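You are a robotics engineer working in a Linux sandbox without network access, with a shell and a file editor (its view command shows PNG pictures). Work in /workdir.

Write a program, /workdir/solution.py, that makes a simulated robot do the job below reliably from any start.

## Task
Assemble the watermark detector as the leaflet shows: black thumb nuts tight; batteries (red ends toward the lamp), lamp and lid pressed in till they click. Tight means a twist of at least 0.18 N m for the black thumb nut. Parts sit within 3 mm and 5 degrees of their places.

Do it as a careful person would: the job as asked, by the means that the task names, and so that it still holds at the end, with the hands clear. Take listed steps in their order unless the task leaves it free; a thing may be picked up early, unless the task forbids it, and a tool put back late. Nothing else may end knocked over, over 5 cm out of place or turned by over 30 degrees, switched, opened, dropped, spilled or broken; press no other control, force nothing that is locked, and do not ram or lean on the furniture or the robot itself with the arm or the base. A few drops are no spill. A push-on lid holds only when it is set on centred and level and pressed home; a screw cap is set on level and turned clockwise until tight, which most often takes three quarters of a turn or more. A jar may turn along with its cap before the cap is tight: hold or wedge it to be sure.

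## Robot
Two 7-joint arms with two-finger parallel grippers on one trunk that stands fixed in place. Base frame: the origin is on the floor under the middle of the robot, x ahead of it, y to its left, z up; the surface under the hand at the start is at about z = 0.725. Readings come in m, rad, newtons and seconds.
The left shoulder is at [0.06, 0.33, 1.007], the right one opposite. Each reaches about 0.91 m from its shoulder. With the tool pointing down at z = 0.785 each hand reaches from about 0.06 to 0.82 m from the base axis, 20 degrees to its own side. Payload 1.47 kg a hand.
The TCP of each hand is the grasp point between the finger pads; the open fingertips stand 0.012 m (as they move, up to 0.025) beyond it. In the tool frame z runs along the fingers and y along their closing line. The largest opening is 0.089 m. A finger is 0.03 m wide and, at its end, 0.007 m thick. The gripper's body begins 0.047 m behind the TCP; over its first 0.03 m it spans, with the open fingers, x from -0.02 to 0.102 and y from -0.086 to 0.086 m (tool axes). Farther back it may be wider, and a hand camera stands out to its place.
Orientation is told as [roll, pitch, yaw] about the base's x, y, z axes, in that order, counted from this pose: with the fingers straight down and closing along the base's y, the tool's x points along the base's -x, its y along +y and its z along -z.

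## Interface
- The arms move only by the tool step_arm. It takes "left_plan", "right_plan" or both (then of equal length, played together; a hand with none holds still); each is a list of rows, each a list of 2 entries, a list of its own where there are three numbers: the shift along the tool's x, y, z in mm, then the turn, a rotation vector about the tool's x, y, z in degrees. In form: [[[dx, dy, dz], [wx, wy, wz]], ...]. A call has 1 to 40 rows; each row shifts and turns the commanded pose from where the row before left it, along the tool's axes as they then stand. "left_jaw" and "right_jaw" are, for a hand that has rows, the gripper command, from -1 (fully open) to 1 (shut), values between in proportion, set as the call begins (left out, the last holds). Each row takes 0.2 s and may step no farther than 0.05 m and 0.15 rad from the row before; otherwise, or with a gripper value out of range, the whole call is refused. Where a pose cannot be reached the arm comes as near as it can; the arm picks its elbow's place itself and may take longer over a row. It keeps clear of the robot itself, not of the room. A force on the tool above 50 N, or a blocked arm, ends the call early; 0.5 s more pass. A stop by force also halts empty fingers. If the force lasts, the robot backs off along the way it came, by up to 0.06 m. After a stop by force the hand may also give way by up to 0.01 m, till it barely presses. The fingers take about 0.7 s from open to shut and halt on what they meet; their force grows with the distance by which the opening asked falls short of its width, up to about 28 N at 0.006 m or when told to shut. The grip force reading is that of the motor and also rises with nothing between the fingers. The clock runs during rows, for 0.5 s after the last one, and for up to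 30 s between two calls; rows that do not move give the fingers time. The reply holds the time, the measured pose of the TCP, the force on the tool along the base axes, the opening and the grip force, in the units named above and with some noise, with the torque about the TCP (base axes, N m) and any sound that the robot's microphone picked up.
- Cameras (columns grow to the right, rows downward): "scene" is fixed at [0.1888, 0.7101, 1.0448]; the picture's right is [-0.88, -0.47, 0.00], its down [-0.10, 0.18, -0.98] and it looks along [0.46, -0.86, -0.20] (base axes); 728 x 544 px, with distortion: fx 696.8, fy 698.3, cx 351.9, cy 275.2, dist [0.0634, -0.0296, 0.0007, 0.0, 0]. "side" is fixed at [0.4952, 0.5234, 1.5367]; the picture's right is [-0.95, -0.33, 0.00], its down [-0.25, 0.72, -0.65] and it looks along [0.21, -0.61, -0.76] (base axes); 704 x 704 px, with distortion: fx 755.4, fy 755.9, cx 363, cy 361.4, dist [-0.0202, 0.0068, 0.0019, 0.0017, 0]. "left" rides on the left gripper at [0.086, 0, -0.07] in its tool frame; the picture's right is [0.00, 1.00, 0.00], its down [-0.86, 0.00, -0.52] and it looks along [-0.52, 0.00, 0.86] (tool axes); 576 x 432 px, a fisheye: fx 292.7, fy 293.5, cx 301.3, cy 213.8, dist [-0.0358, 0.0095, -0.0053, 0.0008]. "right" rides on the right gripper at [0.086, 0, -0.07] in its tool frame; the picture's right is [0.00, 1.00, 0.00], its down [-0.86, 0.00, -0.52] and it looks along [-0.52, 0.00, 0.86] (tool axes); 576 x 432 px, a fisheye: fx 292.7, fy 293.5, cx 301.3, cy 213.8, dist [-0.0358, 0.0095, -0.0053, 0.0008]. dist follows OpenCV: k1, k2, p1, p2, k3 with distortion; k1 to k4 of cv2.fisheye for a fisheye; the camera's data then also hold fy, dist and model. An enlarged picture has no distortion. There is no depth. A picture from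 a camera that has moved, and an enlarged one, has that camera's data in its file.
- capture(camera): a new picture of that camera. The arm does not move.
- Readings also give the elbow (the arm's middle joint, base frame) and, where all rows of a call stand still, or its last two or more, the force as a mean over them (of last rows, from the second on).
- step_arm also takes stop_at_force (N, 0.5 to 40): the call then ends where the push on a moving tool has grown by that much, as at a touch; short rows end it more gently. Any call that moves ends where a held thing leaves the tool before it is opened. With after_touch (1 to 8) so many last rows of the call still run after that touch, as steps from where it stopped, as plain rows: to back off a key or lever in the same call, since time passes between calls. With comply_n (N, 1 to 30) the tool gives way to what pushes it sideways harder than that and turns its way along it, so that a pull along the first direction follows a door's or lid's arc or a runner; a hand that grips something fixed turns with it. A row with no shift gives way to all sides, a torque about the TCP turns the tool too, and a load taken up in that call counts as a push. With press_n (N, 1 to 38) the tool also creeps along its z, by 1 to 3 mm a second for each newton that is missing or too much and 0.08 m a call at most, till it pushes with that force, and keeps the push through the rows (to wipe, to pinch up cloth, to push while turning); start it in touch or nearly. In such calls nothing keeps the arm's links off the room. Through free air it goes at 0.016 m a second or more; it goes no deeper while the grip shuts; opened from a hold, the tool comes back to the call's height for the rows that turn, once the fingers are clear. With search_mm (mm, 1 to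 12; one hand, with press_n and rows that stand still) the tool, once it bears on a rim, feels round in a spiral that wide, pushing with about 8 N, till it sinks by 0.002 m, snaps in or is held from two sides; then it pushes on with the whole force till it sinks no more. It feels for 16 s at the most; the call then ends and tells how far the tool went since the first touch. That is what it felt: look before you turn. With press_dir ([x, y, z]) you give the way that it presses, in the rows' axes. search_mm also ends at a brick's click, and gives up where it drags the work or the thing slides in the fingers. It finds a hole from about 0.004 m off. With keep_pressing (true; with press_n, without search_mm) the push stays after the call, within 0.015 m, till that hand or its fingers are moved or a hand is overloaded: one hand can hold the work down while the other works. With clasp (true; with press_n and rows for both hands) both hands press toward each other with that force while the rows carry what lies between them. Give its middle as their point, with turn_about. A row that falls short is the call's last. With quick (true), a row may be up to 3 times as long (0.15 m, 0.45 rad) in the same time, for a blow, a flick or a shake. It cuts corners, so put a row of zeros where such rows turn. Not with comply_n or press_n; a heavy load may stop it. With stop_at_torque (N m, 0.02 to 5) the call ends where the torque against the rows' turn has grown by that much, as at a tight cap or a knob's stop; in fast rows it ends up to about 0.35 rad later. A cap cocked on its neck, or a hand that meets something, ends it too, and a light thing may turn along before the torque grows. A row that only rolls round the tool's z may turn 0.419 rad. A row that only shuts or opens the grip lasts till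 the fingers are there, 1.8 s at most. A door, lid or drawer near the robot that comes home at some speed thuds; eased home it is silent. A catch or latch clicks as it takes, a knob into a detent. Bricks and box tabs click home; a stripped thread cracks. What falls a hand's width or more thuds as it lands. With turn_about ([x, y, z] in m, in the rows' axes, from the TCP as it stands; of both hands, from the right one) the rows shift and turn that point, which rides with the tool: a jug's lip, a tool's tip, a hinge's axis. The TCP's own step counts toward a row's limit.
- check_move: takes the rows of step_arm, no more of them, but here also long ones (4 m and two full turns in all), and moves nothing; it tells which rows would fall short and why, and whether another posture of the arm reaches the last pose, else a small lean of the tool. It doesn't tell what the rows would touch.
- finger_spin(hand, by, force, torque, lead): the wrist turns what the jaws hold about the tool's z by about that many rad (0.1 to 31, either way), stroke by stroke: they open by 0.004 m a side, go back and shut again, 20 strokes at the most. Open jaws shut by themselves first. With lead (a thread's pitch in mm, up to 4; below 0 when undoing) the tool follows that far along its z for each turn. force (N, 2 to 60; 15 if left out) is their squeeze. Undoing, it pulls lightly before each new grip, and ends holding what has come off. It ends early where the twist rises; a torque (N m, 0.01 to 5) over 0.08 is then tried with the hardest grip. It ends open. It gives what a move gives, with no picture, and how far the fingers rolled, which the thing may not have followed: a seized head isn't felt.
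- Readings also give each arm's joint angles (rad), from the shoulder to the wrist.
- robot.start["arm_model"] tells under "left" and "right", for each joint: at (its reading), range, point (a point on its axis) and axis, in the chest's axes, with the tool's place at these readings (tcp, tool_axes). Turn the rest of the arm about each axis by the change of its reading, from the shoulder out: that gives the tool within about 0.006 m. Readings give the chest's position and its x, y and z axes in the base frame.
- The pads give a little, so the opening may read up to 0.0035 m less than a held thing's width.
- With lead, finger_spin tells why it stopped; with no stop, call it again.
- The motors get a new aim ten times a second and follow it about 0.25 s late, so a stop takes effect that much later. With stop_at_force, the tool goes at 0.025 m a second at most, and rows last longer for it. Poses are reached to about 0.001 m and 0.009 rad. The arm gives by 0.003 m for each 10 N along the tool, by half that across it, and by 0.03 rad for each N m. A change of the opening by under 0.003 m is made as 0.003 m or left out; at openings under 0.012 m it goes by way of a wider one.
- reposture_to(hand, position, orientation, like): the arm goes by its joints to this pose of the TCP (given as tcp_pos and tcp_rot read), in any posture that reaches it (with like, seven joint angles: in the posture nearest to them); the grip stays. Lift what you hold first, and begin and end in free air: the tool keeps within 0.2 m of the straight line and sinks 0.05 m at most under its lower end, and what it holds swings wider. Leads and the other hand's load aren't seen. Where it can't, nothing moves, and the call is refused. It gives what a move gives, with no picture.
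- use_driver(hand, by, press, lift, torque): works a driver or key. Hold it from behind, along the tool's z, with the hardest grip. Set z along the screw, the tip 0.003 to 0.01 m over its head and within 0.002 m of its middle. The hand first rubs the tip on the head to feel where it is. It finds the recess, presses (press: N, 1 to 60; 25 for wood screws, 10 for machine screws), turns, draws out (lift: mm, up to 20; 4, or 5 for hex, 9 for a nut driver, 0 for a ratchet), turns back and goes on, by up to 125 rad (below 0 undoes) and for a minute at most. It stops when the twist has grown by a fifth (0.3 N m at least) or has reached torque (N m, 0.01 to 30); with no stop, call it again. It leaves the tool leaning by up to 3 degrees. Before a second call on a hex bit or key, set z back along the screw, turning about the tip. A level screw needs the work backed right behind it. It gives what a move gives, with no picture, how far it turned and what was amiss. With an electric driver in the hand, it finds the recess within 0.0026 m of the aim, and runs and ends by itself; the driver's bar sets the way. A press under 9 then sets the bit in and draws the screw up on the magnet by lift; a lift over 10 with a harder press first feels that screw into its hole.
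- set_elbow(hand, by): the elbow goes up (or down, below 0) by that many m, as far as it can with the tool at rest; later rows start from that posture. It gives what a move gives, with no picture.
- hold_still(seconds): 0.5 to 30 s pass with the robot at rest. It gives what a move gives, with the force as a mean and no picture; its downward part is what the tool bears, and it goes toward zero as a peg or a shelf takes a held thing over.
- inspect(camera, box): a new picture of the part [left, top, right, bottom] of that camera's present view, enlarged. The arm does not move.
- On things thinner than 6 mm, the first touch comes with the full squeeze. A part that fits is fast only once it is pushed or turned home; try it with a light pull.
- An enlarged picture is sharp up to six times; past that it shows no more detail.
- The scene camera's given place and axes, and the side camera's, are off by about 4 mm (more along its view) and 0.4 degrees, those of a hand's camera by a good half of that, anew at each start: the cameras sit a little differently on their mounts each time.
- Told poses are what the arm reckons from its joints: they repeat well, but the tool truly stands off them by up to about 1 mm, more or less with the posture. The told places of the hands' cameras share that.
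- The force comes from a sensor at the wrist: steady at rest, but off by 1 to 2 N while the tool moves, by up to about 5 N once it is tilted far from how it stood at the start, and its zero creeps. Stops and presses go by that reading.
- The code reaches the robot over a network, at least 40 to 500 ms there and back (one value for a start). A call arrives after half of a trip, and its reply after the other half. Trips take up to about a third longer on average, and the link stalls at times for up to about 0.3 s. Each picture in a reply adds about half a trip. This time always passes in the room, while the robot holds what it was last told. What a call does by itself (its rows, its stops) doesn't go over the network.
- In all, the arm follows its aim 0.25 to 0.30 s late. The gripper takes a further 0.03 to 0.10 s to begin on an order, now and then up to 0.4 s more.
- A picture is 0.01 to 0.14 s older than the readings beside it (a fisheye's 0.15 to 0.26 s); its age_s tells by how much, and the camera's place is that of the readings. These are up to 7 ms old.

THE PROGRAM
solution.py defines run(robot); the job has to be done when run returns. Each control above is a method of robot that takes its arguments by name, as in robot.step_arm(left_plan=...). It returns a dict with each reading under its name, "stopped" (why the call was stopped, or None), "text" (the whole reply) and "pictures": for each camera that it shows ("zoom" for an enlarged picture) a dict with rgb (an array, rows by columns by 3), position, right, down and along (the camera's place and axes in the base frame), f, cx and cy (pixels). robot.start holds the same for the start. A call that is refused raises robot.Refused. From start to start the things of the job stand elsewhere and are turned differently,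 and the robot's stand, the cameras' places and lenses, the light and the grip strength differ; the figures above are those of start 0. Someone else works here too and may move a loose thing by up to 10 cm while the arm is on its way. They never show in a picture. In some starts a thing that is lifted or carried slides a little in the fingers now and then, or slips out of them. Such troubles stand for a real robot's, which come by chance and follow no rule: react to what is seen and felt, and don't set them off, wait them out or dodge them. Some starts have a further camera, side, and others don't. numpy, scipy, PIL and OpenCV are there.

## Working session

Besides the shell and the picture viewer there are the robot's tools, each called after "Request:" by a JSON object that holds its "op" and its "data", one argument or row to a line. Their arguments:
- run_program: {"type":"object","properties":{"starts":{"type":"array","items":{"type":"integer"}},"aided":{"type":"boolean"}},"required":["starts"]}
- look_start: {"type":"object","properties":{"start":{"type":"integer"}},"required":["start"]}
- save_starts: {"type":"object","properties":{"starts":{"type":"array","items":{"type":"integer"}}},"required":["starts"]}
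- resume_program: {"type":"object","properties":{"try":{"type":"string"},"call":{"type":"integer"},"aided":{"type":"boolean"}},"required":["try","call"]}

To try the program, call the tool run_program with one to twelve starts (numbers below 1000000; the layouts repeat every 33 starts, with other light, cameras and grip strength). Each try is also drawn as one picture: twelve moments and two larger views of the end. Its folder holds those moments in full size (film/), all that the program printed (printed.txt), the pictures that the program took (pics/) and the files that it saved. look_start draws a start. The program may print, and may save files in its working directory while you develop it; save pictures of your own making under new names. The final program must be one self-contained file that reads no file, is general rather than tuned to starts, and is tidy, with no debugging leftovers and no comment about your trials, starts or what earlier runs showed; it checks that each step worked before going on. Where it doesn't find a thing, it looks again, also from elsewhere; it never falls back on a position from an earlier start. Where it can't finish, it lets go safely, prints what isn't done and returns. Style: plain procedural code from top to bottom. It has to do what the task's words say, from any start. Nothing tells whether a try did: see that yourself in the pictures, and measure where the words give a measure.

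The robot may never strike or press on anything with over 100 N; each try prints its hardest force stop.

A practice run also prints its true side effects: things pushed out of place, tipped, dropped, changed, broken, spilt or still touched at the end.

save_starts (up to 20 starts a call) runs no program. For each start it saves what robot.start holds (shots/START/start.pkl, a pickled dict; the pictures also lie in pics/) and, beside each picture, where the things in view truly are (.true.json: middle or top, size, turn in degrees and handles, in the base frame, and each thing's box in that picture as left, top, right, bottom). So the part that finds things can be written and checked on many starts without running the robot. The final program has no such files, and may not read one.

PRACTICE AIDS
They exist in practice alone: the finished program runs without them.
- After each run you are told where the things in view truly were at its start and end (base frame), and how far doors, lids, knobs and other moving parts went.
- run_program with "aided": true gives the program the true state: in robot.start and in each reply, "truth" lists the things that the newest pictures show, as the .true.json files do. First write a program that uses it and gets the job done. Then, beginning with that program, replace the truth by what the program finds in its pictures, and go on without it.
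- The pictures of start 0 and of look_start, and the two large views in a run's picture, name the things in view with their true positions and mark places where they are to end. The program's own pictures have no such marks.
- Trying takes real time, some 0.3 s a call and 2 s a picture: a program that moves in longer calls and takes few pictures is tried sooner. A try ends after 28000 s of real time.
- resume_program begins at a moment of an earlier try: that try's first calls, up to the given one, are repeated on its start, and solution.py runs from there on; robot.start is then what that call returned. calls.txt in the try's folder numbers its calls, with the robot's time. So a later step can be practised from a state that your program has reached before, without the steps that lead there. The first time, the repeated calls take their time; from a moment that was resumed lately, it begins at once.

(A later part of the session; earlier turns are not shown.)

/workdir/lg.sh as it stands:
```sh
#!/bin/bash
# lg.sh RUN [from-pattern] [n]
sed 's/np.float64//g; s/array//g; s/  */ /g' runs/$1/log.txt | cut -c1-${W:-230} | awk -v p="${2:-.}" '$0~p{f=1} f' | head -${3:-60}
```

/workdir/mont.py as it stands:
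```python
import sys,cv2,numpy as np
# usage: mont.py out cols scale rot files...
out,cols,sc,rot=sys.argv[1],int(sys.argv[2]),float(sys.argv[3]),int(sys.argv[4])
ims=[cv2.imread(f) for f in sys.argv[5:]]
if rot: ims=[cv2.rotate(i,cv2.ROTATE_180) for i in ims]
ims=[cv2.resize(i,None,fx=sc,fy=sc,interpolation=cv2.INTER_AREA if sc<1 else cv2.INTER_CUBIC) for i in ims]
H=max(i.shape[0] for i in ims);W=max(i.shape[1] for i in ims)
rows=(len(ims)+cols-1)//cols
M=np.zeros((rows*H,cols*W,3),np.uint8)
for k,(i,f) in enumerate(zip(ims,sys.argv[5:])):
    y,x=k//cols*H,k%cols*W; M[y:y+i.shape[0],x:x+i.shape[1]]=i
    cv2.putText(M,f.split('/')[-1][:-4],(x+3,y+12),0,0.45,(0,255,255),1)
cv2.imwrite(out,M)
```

```bash
cd /workdir && cat src/e_plan.py
```

```text
# ---------------------------------------------------------------- planning

# seat: the part's middle in the base's frame; rim: how far above its seat it may first touch something;
# rest: how far above its seat it stays until it is pressed or screwed home. All in millimetres.
Step = namedtuple("Step", "thing seat rim rest clicks")
STEPS = [
    Step(STAMP, (POCKET, 0, PLATE + 4), 16, 0, False),
    Step(BLOCK, (POCKET, 0, PLATE + 18), 8, 0, False),
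    Step(FRAME, (POCKET, 0, PLATE + 31), 16, 0, False),
    Step(NUT, (POCKET, -POST, PLATE + 40.5), 10, 6, False),
    Step(NUT, (POCKET, POST, PLATE + 40.5), 10, 6, False),
    Step(FILTER, (SLOT, 0, PLATE + 21), 16, 0, False),
    Step(LAMP, (SOCKET, 0, PLATE + 16), 6, 1.3, True),
    Step(BATTERY, (TRAY, -9.5, PLATE + 7), 9, 4.6, True),
    Step(BATTERY, (TRAY, 9.5, PLATE + 7), 9, 4.6, True),
    Step(LID, (TRAY, 0, PLATE + 9.5), 14, 1.5, True),
]
TILTS = np.array([0, 15, -15, 30, -30, 45, 60]) * DEG
PAD = np.array([(x, 0, -z) for x in np.linspace(-15, 15, 16) for z in range(38)]) * MM
CAMERA_AND_WRIST = [box((70, 112), (-22, 22), (-104, -62), "finger"), box((27, 90), (-9, 9), (-150, -85), "finger"),
                    box((-48, 48), (-52, 52), (-300, -130), "finger")]
# Where the fingers can take hold of the base: how far along it, the width there, and the height of their tips.
HANDLES = [(33, 54.8, PLATE + 5), (SOCKET, 36.8, PLATE + 1.8), (TRAY - 8, 40, PLATE + 1.8)]
# The axes along which a thing may be gripped, and what each costs; other things may be gripped along any.
GRIP_AXES = {FRAME.name: {0: 0}, NUT.name: {0: 0, 1: 0}, FILTER.name: {0: 2, 1: 0, 2: 0}, LAMP.name: {1: 0, 2: 0},
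             BATTERY.name: {0: 0, 1: 2, 2: 2}}
# How far off their middle things may be gripped, in millimetres, and what each millimetre costs.
ASIDES = {FILTER.name: ((0, -6, 6, -12, 12), 0.03), BATTERY.name: ((0, -6, 6), 0.03), NUT.name: ((0, -4, -7), 0.25),
          FRAME.name: ((0, -16, 16, -32, 32), 0.08)}
DETOUR, SLIDE, TURN_OVER = 3.0, 2.0, 30.0


def seat_of(step):
    return pose(np.array(step.seat) * MM)


def built(count):
    """The solids of the base with its first parts in, in the base's frame."""
    return [(BASE.solids, np.eye(4))] + [(step.thing.solids, seat_of(step)) for step in STEPS[:count]]


def assembly(count):
    return [(solids, world.base @ T) for solids, T in built(count)]


def surroundings(part=None):
    """What stands on the table apart from the base and this part."""
    return [(other.thing.solids, other.pose) for other in world.loose if other is not part] + world.stands


def clearance(tools, gaps, bodies):
    """The least distance between the hand, at each of these poses and openings, and the bodies."""
    room = np.full(len(tools), np.inf)
    near = [(s, T) for solids, T in bodies for s in solids if len(tools)
            and norm(tools[:, :2, 3] - apply(T, s.centre)[:2], axis=1).min() < 0.17 + norm(s.half)]
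    if not near:
        return room
    centres = np.array([apply(T, s.centre) for s, T in near])
    frames, halves = np.array([T[:3, :3] for _, T in near]), np.array([s.half for s, _ in near])
    gaps = np.broadcast_to(np.round(gaps, 4), room.shape)
    for gap in np.unique(gaps):
        hand = gripper(min(gap, WIDE_OPEN)) + CAMERA_AND_WRIST
        middle, half = np.array([s.centre for s in hand]).T, np.array([s.half for s in hand]).T
        chosen = np.flatnonzero(gaps == gap)
        for some in np.array_split(chosen, 1 + len(chosen) * len(centres) // 4000):
            R, p = tools[some, None, :3, :3], tools[some, None, :3, 3]
            theirs = frames.swapaxes(-1, -2) @ R
            mine = np.broadcast_to(np.eye(3), theirs.shape)
            crossed = np.cross(mine[..., None, :], theirs[..., None, :, :]).reshape(theirs.shape[:2] + (9, 3))
            axes = np.concatenate([mine, theirs, unit(crossed)], 2)
            apart = axes @ ((centres - p)[..., None, :] @ R).swapaxes(-1, -2) - axes @ middle
            extent = np.abs(axes @ theirs.swapaxes(-1, -2)) @ halves[..., None] + np.abs(axes) @ half
            room[some] = (np.abs(apart) - extent).max(2).min((1, 2))
    return room


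def footprint(bodies):
    """The map's cells that lie under the bodies."""
    grid = np.zeros(world.bare.shape, np.uint8)
    for solids, T in bodies:
        for s in solids:
            corners = apply(T, s.centre + s.half * np.array(list(product((-1, 1), repeat=3))))[:, :2]
            cells = np.round((corners - MAP_LOW) / MAP_STEP)[:, ::-1].astype(np.int32)
            cv2.fillConvexPoly(grid, cv2.convexHull(cells), 1)
    return grid > 0


def room_map(bodies):
    """For each cell of the map, the distance to the bodies, to anything unknown and to the table's edge."""
    in_front = MAP_LOW[0] + np.arange(len(world.bare))[:, None] * MAP_STEP < world.leaflets
    return distance_transform_edt((world.bare | world.covered) & in_front & ~footprint(bodies)) * MAP_STEP


def room_at(room, points):
    cells = np.clip(np.round((points[..., :2] - MAP_LOW) / MAP_STEP).astype(int), 0, np.array(room.shape) - 1)
    return room[cells[..., 0], cells[..., 1]]


def levelled(T):
    """The pose turned the least way that sets one of its axes upright."""
    k = np.abs(T[2, :3]).argmax()
    level = T.copy()
    level[:3, :3] = Rotation.align_vectors([UP], [T[:3, k] * np.sign(T[2, k])])[0].as_matrix() @ T[:3, :3]
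    return level


def lean_cost(tools):
    """The fingers should close level, and neither the camera nor the wrist may come down to the table."""
    tilt, slant = np.arcsin(np.clip(tools[..., 2, 0], -1, 1)), np.abs(tools[..., 2, 1])
    fine = (slant < 0.6) & (tools[..., 2, 2] < 0) & (tilt > -33 * DEG) & (tilt < 63 * DEG)
    return np.where(fine, (tilt / 0.6) ** 2 + (slant / 0.25) ** 2, np.inf)


def tips_over_table(tools, widths):
    up = tools[..., 2, :]
    return (up[..., 3] + up[..., 2] * reach_of_tips(widths) - np.abs(up[..., 0]) * 15 * MM
            - np.abs(up[..., 1]) * (widths / 2 + 13 * MM) - TABLE)


def holds(thing, T):
    """Ways to grip the thing as it lies level at T: tool pose in its own frame, width and cost."""
    for k, cost in GRIP_AXES.get(thing.name, {0: 0, 1: 0, 2: 0}).items():
        if abs(T[2, k]) > 0.5:
            continue
        width, height, depths, turns = 2 * thing.half[k], half_height(thing, T), (13, 10, 6.5, 3), (0, 180)
        if thing is NUT and abs(T[2, 2]) > 0.5:
            turns = [a + b for a in (0, 180) for b in range(0, 90, 15)]
        elif thing is NUT or (thing is BATTERY and k > 0 and abs(T[2, 0]) < 0.5):
            height, depths = 0, (6.5, 3, 1.6)  # lying on its side, it is touched at half its height only
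        depths = [d * MM for d in depths if d * MM < T[2, 3] + height - TABLE - 0.9 * MM]
        asides, rate = ASIDES.get(thing.name, ((0, -9, 9), 0.25))
        for turn, tilt, depth, aside in product(turns, TILTS, depths, asides):
            hand = pose(yaw=np.arctan2(T[1, k], T[0, k]) + (turn - 90) * DEG, pitch=tilt) @ FINGERS_DOWN
            pad = apply(hand, PAD + UP * reach_of_tips(width))
            lift = height - depth - pad[:, 2].min()
            middle = pad[pad[:, 2] + lift < height].mean(0)
            hand[:3, 3] = T[:3, 3] + [-middle[0], -middle[1], lift] + aside * MM * unit(hand[:3, 0] * [1, 1, 0])
            wanted = min(depths[0], (10 if thing in (NUT, BATTERY) else 13) * MM)
            yield inv(T) @ hand, width, cost + ((depth - wanted) / (6 * MM)) ** 2 + abs(aside) * rate


def bite(thing, grips, widths):
    """How far the pads reach over the thing; a round one is touched along its axis only."""
    body, grid = thing.solids[0], np.array(list(product(np.linspace(-1, 1, 5), repeat=3)))
    points = grid * thing.half if body.axis is None else body.centre + grid * body.half * np.eye(3)[body.axis]
    local = (points - grips[:, None, :3, 3]) @ grips[:, :3, :3]
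    return np.minimum(15 * MM - np.abs(local[..., 0]), reach_of_tips(widths)[:, None] - local[..., 2]).max(1)


def grasps(thing, start, *goals):
    """The ways to grip the thing at start. They also serve to set it down at the goals, where the fingertips may come
    to the table a little before it does."""
    rows = [row for T in (start, *goals) for row in holds(thing, levelled(T))]
    grip, width, cost = (np.array([row[k] for row in rows]) for k in range(3))
    grip = grip.reshape(-1, 4, 4)
    cost = np.where(bite(thing, grip, width) > 1.4 * MM, cost, np.inf)
    for T, least in [(start, 0.5)] + [(goal, -7) for goal in goals]:
        height = tips_over_table(T @ grip, width) / MM
        cost = cost + np.where(height > least, lean_cost(T @ grip) + 0.6 * np.maximum(0.5 - height, 0), np.inf)
    keep = np.unique(np.round(grip, 4) + 0.0, axis=0, return_index=True)[1] if rows else np.arange(0)
    keep = keep[np.isfinite(cost[keep])]
    return SimpleNamespace(grip=grip[keep], width=width[keep], cost=cost[keep])


def letting_go(width):
    return np.maximum(width + 6 * MM, 14 * MM)


def seatings(number, T):
    """The grasps of a part lying at T with which the fingers have room at its seat."""
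    step = STEPS[number]
    key = (number, tuple(np.round(T[2, :3], 2)), round((T[2, 3] - TABLE) / MM))
    if key not in world.seatings:
        ways = grasps(step.thing, T)
        seats = seat_of(step) @ np.array(symmetries(step.thing))
        tools = seats[:, None] @ ways.grip
        lean = lean_cost(tools)
        i, j = np.nonzero((lean < (0.01 if step.thing is NUT else np.inf)) & (np.abs(tools[..., 2, 1]) < 0.1))
        raised = pose(UP * (step.rest + (step.thing is BATTERY) * 1.8) * MM) @ tools[i, j]
        gaps = ways.width[j], letting_go(ways.width[j])
        room = np.minimum(*(clearance(raised, gap, built(number)) for gap in gaps))
        cost = ways.cost[j] + lean[i, j] + crowding(room, 0.8 * MM)
        i, j, cost = (x[np.isfinite(cost)] for x in (i, j, cost))
        world.seatings[key] = SimpleNamespace(grip=ways.grip[j], width=ways.width[j], seat=seats[i], cost=cost)
    return world.seatings[key]


def effort(tools, gaps=WIDE_OPEN):
    """For each hand, the cost of working at these tool poses and of coming down to them."""
    high = tools.copy()
    high[..., 2, 3] = TRAVEL
    room = leaflet_room(tools, gaps)
    crowded = crowding(room + 7 * MM, 8 * MM) * 1.8 + np.maximum(8 - room / MM, 0)
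    return np.array([(strain(hand, tools) + strain(hand, high)) / 2 + crowded for hand in HANDS])


def picking_costs(T, ways, bodies):
    grips, index = np.unique(np.round(ways.grip, 6), axis=0, return_inverse=True)
    widths = np.zeros(len(grips))
    widths[index.ravel()] = ways.width
    tools, gaps = T @ grips, widths + 12 * MM
    return (effort(tools, gaps + 8 * MM) + crowding(clearance(tools, gaps, bodies), 2 * MM))[:, index.ravel()]


def seating_effort(number, tools):
    """A nut is turned all the way round, so the hand needs room at every roll."""
    if STEPS[number].thing is NUT:
        return effort(tools) + crowding(leaflet_room(tools).min(-1, keepdims=True, initial=1), 8 * MM)
    return effort(tools)


def alike(tools, costs):
    """Of the tool poses that are turned alike, one for all, and for each hand the least of their costs."""
    _, first, group = np.unique(np.round(tools[:, :3, :3], 2) + 0.0, axis=0, return_index=True, return_inverse=True)
    least = np.full((2, len(first)), np.inf)
    np.minimum.at(least, (slice(None), group.ravel()), costs)
    return tools[first], least[:, None]


def cheapest(costs, ways, **more):
    """The best of the ways by its costs for each hand; the hand that is at work already is slightly preferred."""
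    costs = costs + np.array([[0.2 * (hand != world.active)] for hand in HANDS])
    if not np.isfinite(costs).any():
        return None
    h, k = np.unravel_index(costs.argmin(), costs.shape)
    return SimpleNamespace(**{**{name: values[k] for name, values in vars(ways).items()}, **more,
                              "hand": HANDS[h], "cost": costs[h, k]})


def direct_way(number, part):
    """How one hand can take the part to its seat; None if none can."""
    ways = seatings(number, part.pose)
    if not len(ways.cost):
        return None
    costs = ways.cost + picking_costs(part.pose, ways, surroundings(part) + assembly(number))
    return cheapest(costs + seating_effort(number, world.base @ ways.seat @ ways.grip), ways, part=part, goal=None)


def free_places(part, side):
    """Poses at which the part can be set down with this side up, those near the base and with much room first."""
    room = room_map(surroundings(part) + assembly(0))
    spots = MAP_LOW + np.argwhere(room > norm(part.thing.half) + 15 * MM) * MAP_STEP
    middle = (world.base[:2, 3] + [0.45, 0]) / 2
    costs = norm(spots - middle, axis=1) - 2 * np.minimum(room_at(room, spots), 0.075)
    chosen = []
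    for spot in spots[np.argsort(costs)[:3000]]:
        if len(chosen) < 10 and all(norm(spot - other) > 0.05 for other in chosen):
            chosen.append(spot)
    if not chosen:
        raise Trouble(f"there is no free place for the {part.thing.name}")
    return np.array([pose(np.r_[spot, 0], yaw) @ side for spot in chosen for yaw in np.arange(0, 360, 20) * DEG])


def quarter_turns(thing, T):
    """How many times the fingers have to turn the thing over till it stands as it will in its seat."""
    upright = max((T @ turn)[2, 2] for turn in symmetries(thing))
    return round(np.arccos(np.clip(upright, -1, 1)) / (np.pi / 2)) + (thing is LAMP and abs(T[2, 1]) > 0.7)


def onward(number, side):
    """The grasps that bring a part lying on this side nearer to its seat, with all that they cost each hand."""
    thing, ways = STEPS[number].thing, seatings(number, side)
    if len(ways.cost):
        return [(ways, ways.cost + seating_effort(number, world.base @ ways.seat @ ways.grip))]
    turns = quarter_turns(thing, side)
    nearer = [grasps(thing, side, other) for other in sides(thing) if quarter_turns(thing, other) == turns - 1]
    return [(ways, np.tile(ways.cost + TURN_OVER * turns, (2, 1))) for ways in nearer if len(ways.cost)]


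def detour(number, part, side):
    """How one hand can set the part down on this side where a hand can take it further; None if none can."""
    first = grasps(part.thing, part.pose, side)
    if not len(first.cost):
        return None
    bodies, goals, after = surroundings(part) + assembly(number), free_places(part, side), onward(number, side)
    picking = first.cost + picking_costs(part.pose, first, bodies)

    def roughly(ways, costs):
        grips, least = alike(ways.grip, costs)
        return (least + effort(goals[:, None] @ grips)).min((0, 2))

    rough = roughly(first, picking) + np.min([roughly(*way) for way in after] + [np.full(len(goals), np.inf)], 0)
    rough += np.arange(len(goals)) * 0.002
    options = []
    for k in np.argsort(rough)[:np.isfinite(rough).sum()]:
        way = cheapest(picking + picking_costs(goals[k], first, bodies), first, part=part, goal=goals[k])
        if way:
            way.cost += DETOUR + min((costs + picking_costs(goals[k], ways, bodies)).min() for ways, costs in after)
            options += [way] * int(way.cost < np.inf)
        if len(options) == 6:
            break
    return best_way(options)


def best_way(ways):
    return min((way for way in ways if way and way.cost < np.inf), key=lambda way: way.cost, default=None)


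def choose(number):
    """The best way to go on with this step."""
    thing = STEPS[number].thing
    parts = [part for part in world.loose if part.thing is thing]
    way = best_way(direct_way(number, part) for part in parts)
    if way and way.cost < DETOUR + 1:
        return way
    return best_way([way] + [detour(number, part, side) for part in parts for side in sides(thing)
                             if quarter_turns(thing, side) <= max(quarter_turns(thing, part.pose), not way)])


def outlook(number, bases):
    """What the steps from this one on would cost with the base at each of these places."""
    total, parts = np.zeros(len(bases)), list(world.loose)
    for n, step in list(enumerate(STEPS))[number:]:
        k = next((k for k, part in enumerate(parts) if part.thing is step.thing), None)
        part = None if k is None else parts.pop(k)
        T = part.pose if part and len(seatings(n, part.pose).cost) else RESTINGS[step.thing.name][0]
        ways, possible = seatings(n, T), np.isfinite(total)
        picking = np.minimum(picking_costs(T, ways, surroundings(part)), DETOUR * (1 + (step.thing is FILTER)))
        tools, least = alike(ways.seat @ ways.grip, ways.cost + picking)
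        total[possible] += (least + seating_effort(n, bases[possible, None] @ tools)).min((0, 2))
    return total


def between(start, end, share):
    return pose(start[:3, 3] + (end[:3, 3] - start[:3, 3]) * share,
                heading(start) + wrap(heading(end) - heading(start)) * share)


def tips_at(point, yaw, tilt, gap, depth):
    """The tool pose at which the fingertips, up to this depth, are centred on the point and reach down to it."""
    hand = pose(yaw=yaw, pitch=tilt) @ FINGERS_DOWN
    pad = apply(hand, PAD + UP * reach_of_tips(gap))
    lowest = pad[pad[:, 2] < pad[:, 2].min() + depth]
    return shifted(hand, point - np.r_[lowest[:, :2].mean(0), lowest[:, 2].min()])


def handles(number):
    """The grasps of the base, in its own frame, with room for the fingers."""
    grip, width, cost = map(np.array, zip(*[
        (tips_at(np.array([along, 0, low]) * MM, side, tilt, width * MM, 5 * MM), width * MM,
         (tilt / 0.6) ** 2 + 0.5 * (low < PLATE + 3))
        for (along, width, low), side, tilt in product(HANDLES, (0, np.pi), TILTS[:5])]))
    cost += np.where(clearance(grip, width + 10 * MM, built(number)) > 0.5 * MM, 0, np.inf)
    return SimpleNamespace(grip=grip, width=width, cost=cost)


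def better_place(number):
    """How to slide the base to where the remaining steps go better; None if it is best left where it is."""
    present = outlook(number, world.base[None])[0]
    if present < 2 * SLIDE + 0.5 * (len(STEPS) - number):
        return None
    offsets = np.array(list(product(np.arange(-0.16, 0.01, 0.02), np.arange(-0.12, 0.13, 0.02),
                                    np.arange(-90, 91, 15) * DEG)))
    goals = np.array([pose(world.base[:3, 3] + [x, y, 0], heading(world.base) + turn) for x, y, turn in offsets])
    paths = np.array([[between(world.base, goal, share) for share in np.linspace(0, 1, 13)] for goal in goals])
    rim = BASE.edges[(BASE.edges[:, 14] == 0) & (BASE.edges[:, 2] < 5.5 * MM)][::4, :3] * [1.02, 1.04, 0]
    room = room_at(room_map(surroundings()), rim @ paths[..., :3, :3].swapaxes(-1, -2) + paths[..., None, :3, 3]).min(2)
    clear = room.min(1) >= min(15 * MM, room[0, 0])
    goals, paths, offsets, room = (x[clear] for x in (goals, paths, offsets, room))
    ways = handles(number)
    tools = paths[:, ::2, None] @ ways.grip
    sliding = ways.cost + effort(tools).max(2)
    sliding[np.array([np.abs(np.diff(roll_of(hand, tools), axis=1)).max(1) > 2 for hand in HANDS])] = np.inf
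    costs = SLIDE + 15 * norm(offsets[:, :2], axis=1) + np.abs(offsets[:, 2]) + 0.5 * sliding.min((0, 2))
    costs += 40 * np.maximum(0.04 - room[:, -1], 0)
    some = np.flatnonzero(np.isfinite(costs))
    totals = np.full(len(goals), np.inf)
    totals[some] = costs[some] + outlook(number, goals[some])
    for k in np.argsort(totals)[:10]:
        crowded = clearance(tools[k].reshape(-1, 4, 4), np.tile(ways.width, 7) + 10 * MM, surroundings())
        way = cheapest(sliding[:, k] + crowding(crowded.reshape(7, -1).min(0), 4 * MM), ways, goal=goals[k])
        if way and totals[k] < present:
            return way
    return None
```

```bash
cd /workdir && cat src/x_debug.py drop.py off.py dv.py sub.py
```

```text
import pickle, time, traceback, builtins
np.set_printoptions(precision=2, suppress=True, linewidth=250)
SHOWN, LOGF, RESUME, STOP_AT, TROUBLES, LAST = [0], open("log.txt", "w"), None, None, [], {}


def log(*a):
    builtins.print(f"[{world.reading['clock']:.0f} #{world.robot.n}]", *[np.round(x, 4) if isinstance(x, float) else x for x in a], file=LOGF, flush=True)


def print(*a):
    log("PRINT", *a)
    builtins.print(f"[{world.reading['clock']:.0f} p{world.placed}]", *a)


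def six(T):
    return untwist(T) * np.repeat([1000, 57.3], 3)


def show(name, view, items, score, others=()):
    im = (255 * (view.rgb[..., ::-1] / 255) ** 0.7).astype(np.uint8).copy()
    for th, T in items:
        seen = outline(th, T, view, [o for o in others if o[0] is not th.solids or norm(o[1] - T) > 1e-6] + [view.hand])
        if seen.count < 3:
            continue
        _, _, off, found, px = find_edges(view, seen, 0.6 * MM)
        for a, o, f in zip(pixels(view, seen.place), off, found):
            cv2.circle(im, (int(a[0] * 16), int(a[1] * 16)), 16, (0, 255, 0) if f and abs(o) < max(.35 * MM, .8 * px) else (0, 0, 255), -1, cv2.LINE_AA, 4)
    SHOWN[0] += 1
    name = f"v{SHOWN[0]:03d}_{name}"
    cv2.putText(im, name, (4, 14), 0, 0.5, (0, 255, 255))
    cv2.imwrite(name + ".jpg", im)
    lens = dict(view.lens); lens["rgb"] = cv2.imencode(".png", lens["rgb"])[1]
    pickle.dump(dict(pic=lens, tool=view.tool, gap=2 * (view.hand[0][2].centre[1] * -1 - 0.0035), mount=inv(view.told) @ view.camera, tint=view.table,
                     items=[(th.name, T) for th, T in items], base=world.base, placed=world.placed), open(name + ".pkl", "wb"))
    return name


class Counting:
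    def __init__(self, robot, n=0):
        self.r, self.n, self.start, self.Refused = robot, n, robot.start, robot.Refused

    def __getattr__(self, name):
        def call(**kw):
            self.n += 1
            return getattr(self.r, name)(**kw)
        return call


ALL = {t.name: t for t in (BASE, STAMP, BLOCK, FRAME, NUT, FILTER, LAMP, BATTERY, LID)}


def freeze(x):
    if isinstance(x, Solid):
        return ("solid", tuple(x))
    if isinstance(x, SimpleNamespace):
        return ("thing", x.name) if hasattr(x, "edges") else ("ns", freeze(vars(x)))
    if isinstance(x, dict):
        return {k: freeze(v) for k, v in x.items()}
    if isinstance(x, list):
        return [freeze(v) for v in x]
    if isinstance(x, tuple):
        return ("tuple", [freeze(v) for v in x])
    return x


def thaw(x):
    if isinstance(x, dict):
        return {k: thaw(v) for k, v in x.items()}
    if isinstance(x, list):
        return [thaw(v) for v in x]
    if isinstance(x, tuple):
        k, v = x
        return Solid(*v) if k == "solid" else ALL[v] if k == "thing" else SimpleNamespace(**thaw(v)) if k == "ns" else tuple(thaw(v))
    return x



def checkpoint(name, **extra):
    d = {k: v for k, v in vars(world).items() if k not in ("robot", "seatings")}
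    pickle.dump(freeze(dict(world=d, extra=extra, n=world.robot.n)), open(f"cp_{name}.pk", "wb"))
    log("CHECKPOINT", name, "call", world.robot.n)


def restore(robot, path):
    d = thaw(pickle.load(open("/workdir/runs/" + path, "rb")))
    world.fastened, world.handled, world.dismissed = set(), set(), []
    vars(world).update(d["world"])
    for part in world.loose:
        part.misses = 0
    world.robot, world.seatings = Counting(robot, d["n"]), {}
    return SimpleNamespace(**d["extra"])


def state(hand):
    r = world.reading
    return f"tcp {np.array(r[hand + '_tcp_pos']) * 1000} F {r[hand + '_contact_force']} T {r[hand + '_torque']} gap {r[hand + '_finger_gap']} gf {r[hand + '_gripper_force']} j7 {last_joint(hand):.2f}"


def hook(name, before=None, after=None):
    f = globals()[name]

    def wrapped(*a, **k):
        if before:
            before(*a, **k)
        try:
            r = f(*a, **k)
        except Trouble:
            if after and name in ("sight", "measure", "seat_height", "fit_base", "calibrate"):
                after("FAILED", *a, **k)
            raise
        if after:
            after(r, *a, **k)
        return r
    globals()[name] = wrapped


def a_look(view, *a):
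    LAST["view"], LAST["fits"], LAST["base"] = view, [], None
    if len(a) == 1:
        log("  wide", show("wide", view, [], 0))


def a_judge(r, thing, *a, **k):
    LAST["fits"].append((thing, r[0], r[1]))


def best_fit(name, others=()):
    if not LAST["fits"]:
        return show(name, LAST["view"], [], 0)
    thing, T, score = max(LAST["fits"], key=lambda f: f[2])
    items = [(thing, T)] + ([(BASE, world.base)] if LAST["base"] is not None and world.base is not None else [])
    return f"{show(name, LAST['view'], items, score, list(others) + [(thing.solids, T)])} {thing.name} {np.array([f[2] for f in LAST['fits']])} at {T[:3, 3] * 1000} {heading(T) / DEG:.0f} base {LAST['base']}"


def a_fit(r, thing, *a, **k):
    if thing is BASE:
        LAST["base"] = round(float(r[1]), 2)


def near_assembly():
    return [] if world.base is None else assembly(world.placed)


def a_play(r, hand, path, gap=None, settle=0, **o):
    notes = [l for l in world.reading["text"].split("\n") if l and "joints allow" not in l and not l.startswith(("left_", "right_", "clock", "chest"))]
    if notes or ("stop_at_torque" in o and twist_felt(hand) > 0.06):
        log("    play", hand, len(path), o, state(hand), [n[:110] for n in notes])


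def b_step(number):
    log("STEP", number, STEPS[number].thing.name)
    if number not in LAST:
        LAST[number] = 1
        checkpoint(str(number))
    if number == STOP_AT:
        raise SystemExit


def a_way(w, *a):
    log("  way", w and (w.hand, round(w.cost, 2), "w", round(w.width * 1000), "grip", six(w.grip), "part", getattr(w, "part", None) and w.part.pose[:3, 3] * 1000, "goal", w.goal if w.goal is None else (w.goal[:2, 3] * 1000, round(heading(w.goal) / DEG))))


def a_measure(r, number, way):
    log("  measure", r or "", best_fit("measure", near_assembly()), "held", six(way.held @ way.grip), "base", world.base is not None and np.r_[world.base[:3, 3] * 1000, heading(world.base) / DEG])


def a_lower(r, hand, *a):
    w = world.held
    log("  lowered", r, a, state(hand), "" if not w or w.goal is not None or world.base is None else six(inv(world.base @ pose(w.seat[:3, 3])) @ tool(hand) @ w.held @ inv(w.seat) @ pose(w.seat[:3, 3])))


hook("look", after=a_look)
hook("judge", after=a_judge)
hook("fit", after=a_fit)
hook("play", after=a_play)
hook("recognise", before=lambda *a: LAST.update(n=len(LAST["fits"])), after=lambda r, *a: LAST["n"] or log("  recognise", best_fit("rec")))


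def a_fathom(r, thing, views, xy, known):
    T, score = r
    names = [show("fathom", v, [] if T is None else [(thing, T)], score, known) for v in views]
    pickle.dump(freeze(dict(thing=thing, xy=xy, known=known, names=names)), open(names[0] + ".known", "wb"))
    log("  fathom", names, thing.name, xy * 1000, "score", score, T is not None and (T[:3, 3] * 1000, "up", T[2, :3], "heading", round(heading(T) / DEG)))


hook("fathom", after=a_fathom)
hook("put_aside", before=lambda way: log("  PUT ASIDE", state(way.hand)))
hook("remember", after=lambda r, thing, T: log("  FOUND", thing.name, T[:3, 3] * 1000, round(heading(T) / DEG)))
hook("sight", after=lambda r, *a: log("  sight", r or "", best_fit("sight", near_assembly())))
hook("carry_out", before=b_step)
hook("choose", after=a_way)
hook("better_place", after=a_way)
hook("measure", after=a_measure)
hook("lower", after=a_lower)
hook("close_on", after=lambda r, hand, *a: log("  closed", state(hand)))
hook("seat_height", after=lambda r, n: log("  seat_height", r if isinstance(r, str) else r * 1000, best_fit("seat", near_assembly()[:n + 1])))
hook("unwind", before=lambda hand: log("  UNWIND", world.reading[hand + "_joint angles"]), after=lambda r, hand: log("  unwound", world.reading[hand + "_joint angles"]))
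hook("screw", after=lambda r, *a: log("  screwed", a, r))
hook("calibrate", after=lambda r, hand: log("  calibrated", r or "", hand, world.calibrated, six(world.mount[hand])))
hook("slide_base", after=lambda r, way: log("  slid", np.r_[world.base[:3, 3] * 1000, heading(world.base) / DEG], LAST["base"], show("slid", LAST["view"], [(BASE, world.base)], 0)))
hook("fit_base", after=lambda r, view, *a: r and log("  base lost", LAST["base"], show("lost", view, [], 0)))
ATTEMPTS = 4
real_run, real_begin = run, begin


def run(robot):
    global begin, prepare
    t0 = time.time()
    if RESUME:
        begin = lambda r: restore(robot, RESUME)
        first, real_carry = int(RESUME.split("_")[-1][:-3]), carry_out
        prepare = lambda: None
        globals()["carry_out"] = lambda n: n >= first and real_carry(n)
    try:
        real_run(Counting(robot))
    except SystemExit:
        pass
    except Exception:
        print(traceback.format_exc()[-900:])
    log("real seconds", time.time() - t0)
ATTEMPTS = 8
run_down = tighten = lambda *a: None
real_insert, DROPPED = insert, []
STEPS[:] = [STEPS[k] for k in KEEP]


def insert(number, way):
    if DROPPED.count(STEPS[number]) >= TIMES:
        return real_insert(number, way)
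    DROPPED.append(STEPS[number])
    rng = np.random.default_rng(int(world.reading["clock"] * 1000))
    hand = way.hand
    path = route(hand, shifted(world.base @ way.seat @ inv(way.held), UP * (STEPS[number].rim + 30) * MM))
    k = int(rng.uniform(*SPAN) * len(path))
    play(hand, path[:k] or path[:1])
    play(hand, path[k:k + 2], min(way.width + 14 * MM, WIDE_OPEN), settle=2)
    play(hand, [], 0.0, settle=1)
    raise Trouble(f"DROP {way.part.thing.name} {k}/{len(path)}")


def run(robot):
    try:
        begin(Counting(robot))
        persist(prepare)
        while world.placed < len(STEPS):
            n = world.placed
            if not persist(carry_out, n):
                print("GIVEN UP", STEPS[n].thing.name)
                checkpoint(f"fail{n}")
                persist(recover)
                if world.placed == n:
                    gone = [p for p in world.loose if p.thing is STEPS[n].thing][:1]
                    world.stands += [(p.thing.solids, p.pose) for p in gone]
                    world.loose = [p for p in world.loose if not any(p is g for g in gone)]
                    STEPS.pop(n)
                    world.seatings = {}
        persist(clear_hands)
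    except Exception:
        print(traceback.format_exc()[-900:])
exec(open('/workdir/dv.py').read())
_x=open('/workdir/src/x_debug.py').read()
exec(_x[_x.index('def freeze'):_x.index('def checkpoint')])
def restore(path):
    d=thaw(pickle.load(open('/workdir/runs/'+path,'rb')))
    world.fastened, world.handled, world.dismissed = set(), set(), []
    vars(world).update(d['world']); world.seatings={}
def picture():
    im=np.stack([world.bare*120,(room_map(surroundings()+assembly(0))>0)*200,world.paper*150],-1).astype(np.uint8)
    for j,x in enumerate(world.leaflets):
        if x<1.09: im[int((x-MAP_LOW[0])/MAP_STEP),j]=255
    im[footprint(assembly(0))]=(255,0,255)
    im[footprint(surroundings())]=(0,0,255)
    return im[::-1,::-1]
import glob,pickle,json,time,sys
exec(''.join(open(f).read() for f in sorted(glob.glob('/workdir/src/[a-g]_*.py'))))
np.set_printoptions(precision=2, suppress=True, linewidth=250)
ALL={t.name:t for t in (BASE,STAMP,BLOCK,FRAME,NUT,FILTER,LAMP,BATTERY,LID)}
def load(f):
    d=pickle.load(open(f,'rb')); pic=dict(d['pic']); pic['rgb']=cv2.imdecode(pic['rgb'],1)
    v=make_view(pic,d['tool'],d['gap'],d['mount'],d['tint']); d['items']=[(ALL[n],T) for n,T in d['items']]
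    return v,SimpleNamespace(**d)
def six(T): return untwist(T)*np.repeat([1000,57.3],3)
def draw(view,items,others=[],gamma=0.7):
    im=(255*(view.rgb[...,::-1]/255)**gamma).astype(np.uint8).copy()
    for th,T in items:
        seen=outline(th,T,view,[o for o in others if o[0] is not th.solids]+[view.hand])
        if seen.count<3: continue
        _,_,off,found,px=find_edges(view,seen,0.6*MM)
        for a,o,f in zip(pixels(view,seen.place),off,found): cv2.circle(im,(int(a[0]*16),int(a[1]*16)),16,(0,255,0) if f and abs(o)<max(.35*MM,.8*px) else (0,0,255),-1,cv2.LINE_AA,4)
    return im
def montage(ims,cols,out='/tmp/m.png',sc=1):
    H=max(i.shape[0] for i in ims);W=max(i.shape[1] for i in ims)
    M=np.zeros(((len(ims)+cols-1)//cols*H,cols*W,3),np.uint8)
    for k,i in enumerate(ims): M[k//cols*H:k//cols*H+i.shape[0],k%cols*W:k%cols*W+i.shape[1]]=i
    cv2.imwrite(out,cv2.resize(M,None,fx=sc,fy=sc,interpolation=cv2.INTER_AREA))
def sub(path, old, new, count=1):
    path='/workdir/src/'+path if not path.startswith('/') else path
    s=open(path).read()
    assert old in s, (path, old)
    open(path,'w').write(s.replace(old,new,count))

def between(f, a, b, new):
    p='/workdir/src/'+f; s=open(p).read(); i=s.index(a); j=s.index(b,i+1) if b else len(s)
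    open(p,'w').write(s[:i]+new+s[j:])
```

```bash
cd /workdir && W=200 ./lg.sh 032_start70 "STEP 1" 70
```

```text
[184 #80] STEP 1 orange lamp plug
[184 #80] CHECKPOINT 1 call 80
[184 #80] way ('left', (0.05), 'w', 30, 'grip', ([ 0. , 0. , 27.67, 180.01, 0. , 0. ]), 'part', ([443.39, 69.83, 741. ]), 'goal', None)
[184 #80] calibrated left ['left'] [1.07 1.63 2.56 0.03 0.07 0.02]
[190 #82] sight FAILED v021_sight orange lamp plug [0. 0. 0.] at [443.39 69.83 741. ] -65 base None
[190 #82] PRINT Trouble: the orange lamp plug is not where it was
[195 #85] STEP 1 orange lamp plug
[198 #87] wide v022_wide
[198 #88] recognise v023_rec orange lamp plug [0.42 0.42 0.42 0.42 0.42 0.28 0.28 0.28 0.28 0.28] at [480.83 -15.51 741.64] -65 base None
[198 #89] recognise v024_rec orange lamp plug [0.21 0.21 0.22 0.21 0.22 0.16] at [673.08 212.42 740.97] 3 base None
[198 #90] recognise v025_rec orange lamp plug [0.24 0.24 0.24 0.24 0.24 0.18] at [645.48 210.85 741.02] 3 base None
[198 #91] recognise v026_rec orange lamp plug [0.07 0.11] at [651.8 295.25 741.01] 99 base None
[202 #93] wide v027_wide
[202 #94] recognise v028_rec orange lamp plug [0.67 0.31 0.31 0.31 0.31 0.31] at [481.36 -15.41 741.41] -65 base None
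[202 #94] FOUND orange lamp plug [481.36 -15.41 741. ] -65
[202 #94] way ('left', (0.31), 'w', 30, 'grip', ([ 0. , 0. , 27.67, 180.01, 0. , 0. ]), 'part', ([481.36, -15.41, 741. ]), 'goal', None)
[202 #94] calibrated left ['left'] [1.07 1.63 2.56 0.03 0.07 0.02]
[206 #96] sight v029_sight orange lamp plug [0.72 0.52 0.52 0.52 0.52 0.52 0.71] at [481.27 -15.23 741.04] -65 base None
[212 #101] closed tcp [481.5 -15.4 769.2] F [1.1, 0.9, 0.5] T [-0.14, 0.16, 0.0] gap 0.03 gf 27.8 j7 -0.03
[217 #104] play left 2 {} tcp [547.8 4.4 875.3] F [0.8, 0.7, 0.5] T [-0.13, 0.11, 0.0] gap 0.0439 gf 0.1 j7 0.28 ['heard: thud']
[219 #105] PRINT Trouble: DROP orange lamp plug 5/13
[222 #108] STEP 1 orange lamp plug
[226 #110] wide v030_wide
[234 #114] fathom ['v031_fathom', 'v032_fathom'] orange lamp plug [417.7 -0.6] score 0.603 (([417.7 , -6.78, 749.82]), 'up', ([-1. , 0.01, -0. ]), 'heading', 153)
[234 #114] FOUND orange lamp plug [417.7 -6.78 749.82] 153
[234 #114] way ('left', (6.35), 'w', 30, 'grip', ([-23.33, 0. , 17.44, 0. , 150.01, 0. ]), 'part', ([417.7 , -6.78, 749.82]), 'goal', None)
[234 #114] calibrated left ['left'] [1.07 1.63 2.56 0.03 0.07 0.02]
[255 #117] sight v033_sight orange lamp plug [0.55 0.41 0.41 0.55 0.41 0.55 0.39 0.39 0.39 0.39 0.26] at [417.76 -5.74 749.6 ] 148 base None
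[261 #121] closed tcp [427.4 8.7 773.6] F [1.7, -0.3, 1.5] T [0.18, 0.01, -0.22] gap 0.03 gf 27.7 j7 1.75
[273 #125] measure v034_measure orange lamp plug [0.12 0.12 0.12 0.12 0.12] at [592.85 15.13 800.16] -76 base 0.91 held [-0.46 0.2 0.15 0.02 0.33 -0.04] base [592.3 16.25 725.03 -75.6 ]
[275 #127] measure v035_measure orange lamp plug [0.13 0.13 0.13 0.14 0.14] at [592.77 14.62 776.91] -76 base 0.88 held [ 0.54 -0.25 0.19 0.02 -0.51 -0.05] base [592.15 15.97 724.88 -75.63]
[277 #129] measure v036_measure orange lamp plug [0.09 0.11 0.11 0.12 0.11] at [593.26 14.13 769.24] -76 base 0.88 held [-0.35 0.21 0.18 0. -0.48 -0.03] base [592.18 15.91 724.95 -75.59]
[285 #136] play left 5 {'stop_at_force': 5} tcp [585.3 39.8 787.4] F [1.2, 0.3, 1.1] T [-0.01, 0.14, -0.1] gap 0.03 gf 28.1 j7 -1.74 ['stopped in row 4 (left hand): the force on the tool changed by as
[285 #136] lowered True (0.0097,) tcp [585.3 39.8 787.4] F [1.2, 0.3, 1.1] T [-0.01, 0.14, -0.1] gap 0.03 gf 28.1 j7 -1.74 [ 0.54 -0.54 7.25 0.08 -0.56 -0.13]
[287 #139] measure v037_measure orange lamp plug [0.09 0.09 0.09 0.14 0.13] at [592.38 16.26 767.54] -76 base 0.91 held [ 0.65 0.35 4.83 0.09 -1.17 -0.05] base [592.44 16.05 724.94 -75.6 ]
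[295 #146] lowered False (0.0097,) tcp [586.1 41.5 784.2] F [1.5, 0.0, 0.6] T [0.03, 0.19, -0.11] gap 0.03 gf 28.0 j7 -1.76 [ 0.41 0.52 -0.66 -0.11 -0.17 0.03]
[301 #150] seat_height 1.0407 v038_seat orange lamp plug [0.66 0.66] at [592.56 17.07 763.99] -76 base 0.94
[301 #150] calibrated left ['left'] [1.07 1.63 2.56 0.03 0.07 0.02]
[311 #153] play left 18 {'stop_at_force': 20} tcp [592.3 17.2 803.3] F [0.4, 0.5, 1.1] T [-0.02, 0.07, 0.01] gap 0.0 gf 22.2 j7 -0.98 ['stopped in row 18 (left hand): the force on the tool changed by 
[311 #153] lowered True (0.0173, 20, 0.001) tcp [592.3 17.2 803.3] F [0.4, 0.5, 1.1] T [-0.02, 0.07, 0.01] gap 0.0 gf 22.2 j7 -0.98 
[320 #157] play left 24 {'stop_at_force': 33} tcp [591.8 16.9 803.3] F [-0.2, 2.0, 3.4] T [-0.13, 0.19, -0.01] gap 0.0 gf 21.9 j7 -0.98 ['stopped in row 24 (left hand): the force on the tool changed b
[320 #157] lowered True (0.0238, 33, 0.001) tcp [591.8 16.9 803.3] F [-0.2, 2.0, 3.4] T [-0.13, 0.19, -0.01] gap 0.0 gf 21.9 j7 -0.98 
[324 #160] seat_height -0.4012 v039_seat orange lamp plug [0.47 0.47] at [591.77 16.08 763.09] -76 base 0.93
[324 #160] STEP 2 battery
[324 #160] CHECKPOINT 2 call 160
[324 #160] way ('left', (0.62), 'w', 50, 'grip', ([ -0. , 4.31, 22.73, -119.28, -119.28, -15.7 ]), 'part', ([624.29, 299.37, 736. ]), 'goal', None)
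[324 #160] calibrated left ['left'] [1.07 1.63 2.56 0.03 0.07 0.02]
[328 #162] sight v040_sight battery [0.23 0.87 0.78 0.82] at [620.96 297.77 736.71] -81 base None
[334 #166] closed tcp [625.5 298.4 758.4] F [1.2, 0.2, -0.1] T [-0.03, 0.14, 0.0] gap 0.0501 gf 28.0 j7 -0.57
[340 #169] play left 2 {} tcp [596.5 165. 874.8] F [1.3, 0.3, -0.1] T [-0.07, 0.16, 0.0] gap 0.064 gf 0.1 j7 -0.67 ['heard: thud']
[341 #170] PRINT Trouble: DROP battery 8/19
[345 #173] STEP 2 battery
[345 #173] way ('left', (0.69), 'w', 50, 'grip', ([ -0. , 4.31, 22.73, -119.28, -119.28, -15.7 ]), 'part', ([676.2 , 307.61, 736. ]), 'goal', None)
[345 #173] calibrated left ['left'] [1.07 1.63 2.56 0.03 0.07 0.02]
[348 #175] sight v041_sight battery [0.26 0.85 0.85] at [672.69 306.03 736. ] -81 base None
[355 #179] closed tcp [676.9 306.6 758.6] F [1.0, 0.1, 0.5] T [-0.04, 0.14, 0.0] gap 0.0501 gf 27.4 j7 -0.52
[362 #182] measure v042_measure battery [0.84 0.84 0.84 0.84 0.3 ] at [568.24 71.15 792.36] -76 base 0.91 held [ 1.4 0.29 -0.13 -0.22 0.1 0.22] base [592.27 15.47 725.44 -75.52]
[364 #184] measure v043_measure battery [0.73 0.77 0.7 0.74 0.21] at [565.52 71.51 771.14] -76 base 0.92 held [ 1.54 0.46 -0.19 -0.33 0.1 0.35] base [592.89 15.62 725.42 -75.57]
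[365 #186] measure v044_measure battery [0.68 0.24 0.75 0.75 0.25] at [566.52 71.99 764.75] -75 base 0.91 held [ 1.44 0.48 -0.14 -0.36 0.1 0.37] base [592.36 15.19 725.2 -75.62]
[367 #187] play left 5 {'stop_at_force': 5} tcp [576.8 75.4 780.5] F [2.0, 0.1, 0.1] T [-0.05, 0.14, -0.01] gap 0.0501 gf 28.3 j7 -0.93 ['stopped in row 6 (left hand): the force on the tool changed by
[367 #187] lowered True (0.0094,) tcp [576.8 75.4 780.5] F [2.0, 0.1, 0.1] T [-0.05, 0.14, -0.01] gap 0.0501 gf 28.3 j7 -0.93 [-0.24 0.82 5.56 0.11 0.04 0.01]
[373 #191] seat_height 5.0728 v045_seat battery [0.9 0.9 0.89] at [567.96 72.53 759.28] -76 base 0.83
[373 #191] calibrated left ['left'] [1.07 1.63 2.56 0.03 0.07 0.02]
[382 #194] play left 21 {'stop_at_force': 20} tcp [568.8 72.4 785.2] F [1.3, 0.4, 0.5] T [-0.04, 0.14, -0.01] gap 0.0 gf 22.3 j7 -0.92 ['heard: snap', 'stopped in row 21 (left hand): the force on the 
[382 #194] lowered True (0.0206, 20, 0.001) tcp [568.8 72.4 785.2] F [1.3, 0.4, 0.5] T [-0.04, 0.14, -0.01] gap 0.0 gf 22.3 j7 -0.92 
[384 #195] STEP 3 battery
[384 #195] CHECKPOINT 3 call 195
[387 #197] wide v046_wide
[387 #198] recognise v047_rec battery [0.86 0.89] at [597.61 209.86 731.32] -80 base None
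[387 #198] FOUND battery [597.75 209.49 736. ] -80
```

```bash
cd /workdir && python3 mont.py /tmp/m.png 3 0.75 0 runs/032_start70/v0{29,31,32,33,34,38,39}*.jpg && ls runs/032_start70 | head -20
```

```text
calls.txt
cp_0.pk
cp_1.pk
cp_2.pk
cp_3.pk
cp_4.pk
film
film.png
log.txt
pics
printed.txt
solution.py
v001_wide.jpg
v001_wide.pkl
v002_rec.jpg
v002_rec.pkl
v003_rec.jpg
v003_rec.pkl
v004_rec.jpg
v004_rec.pkl
```

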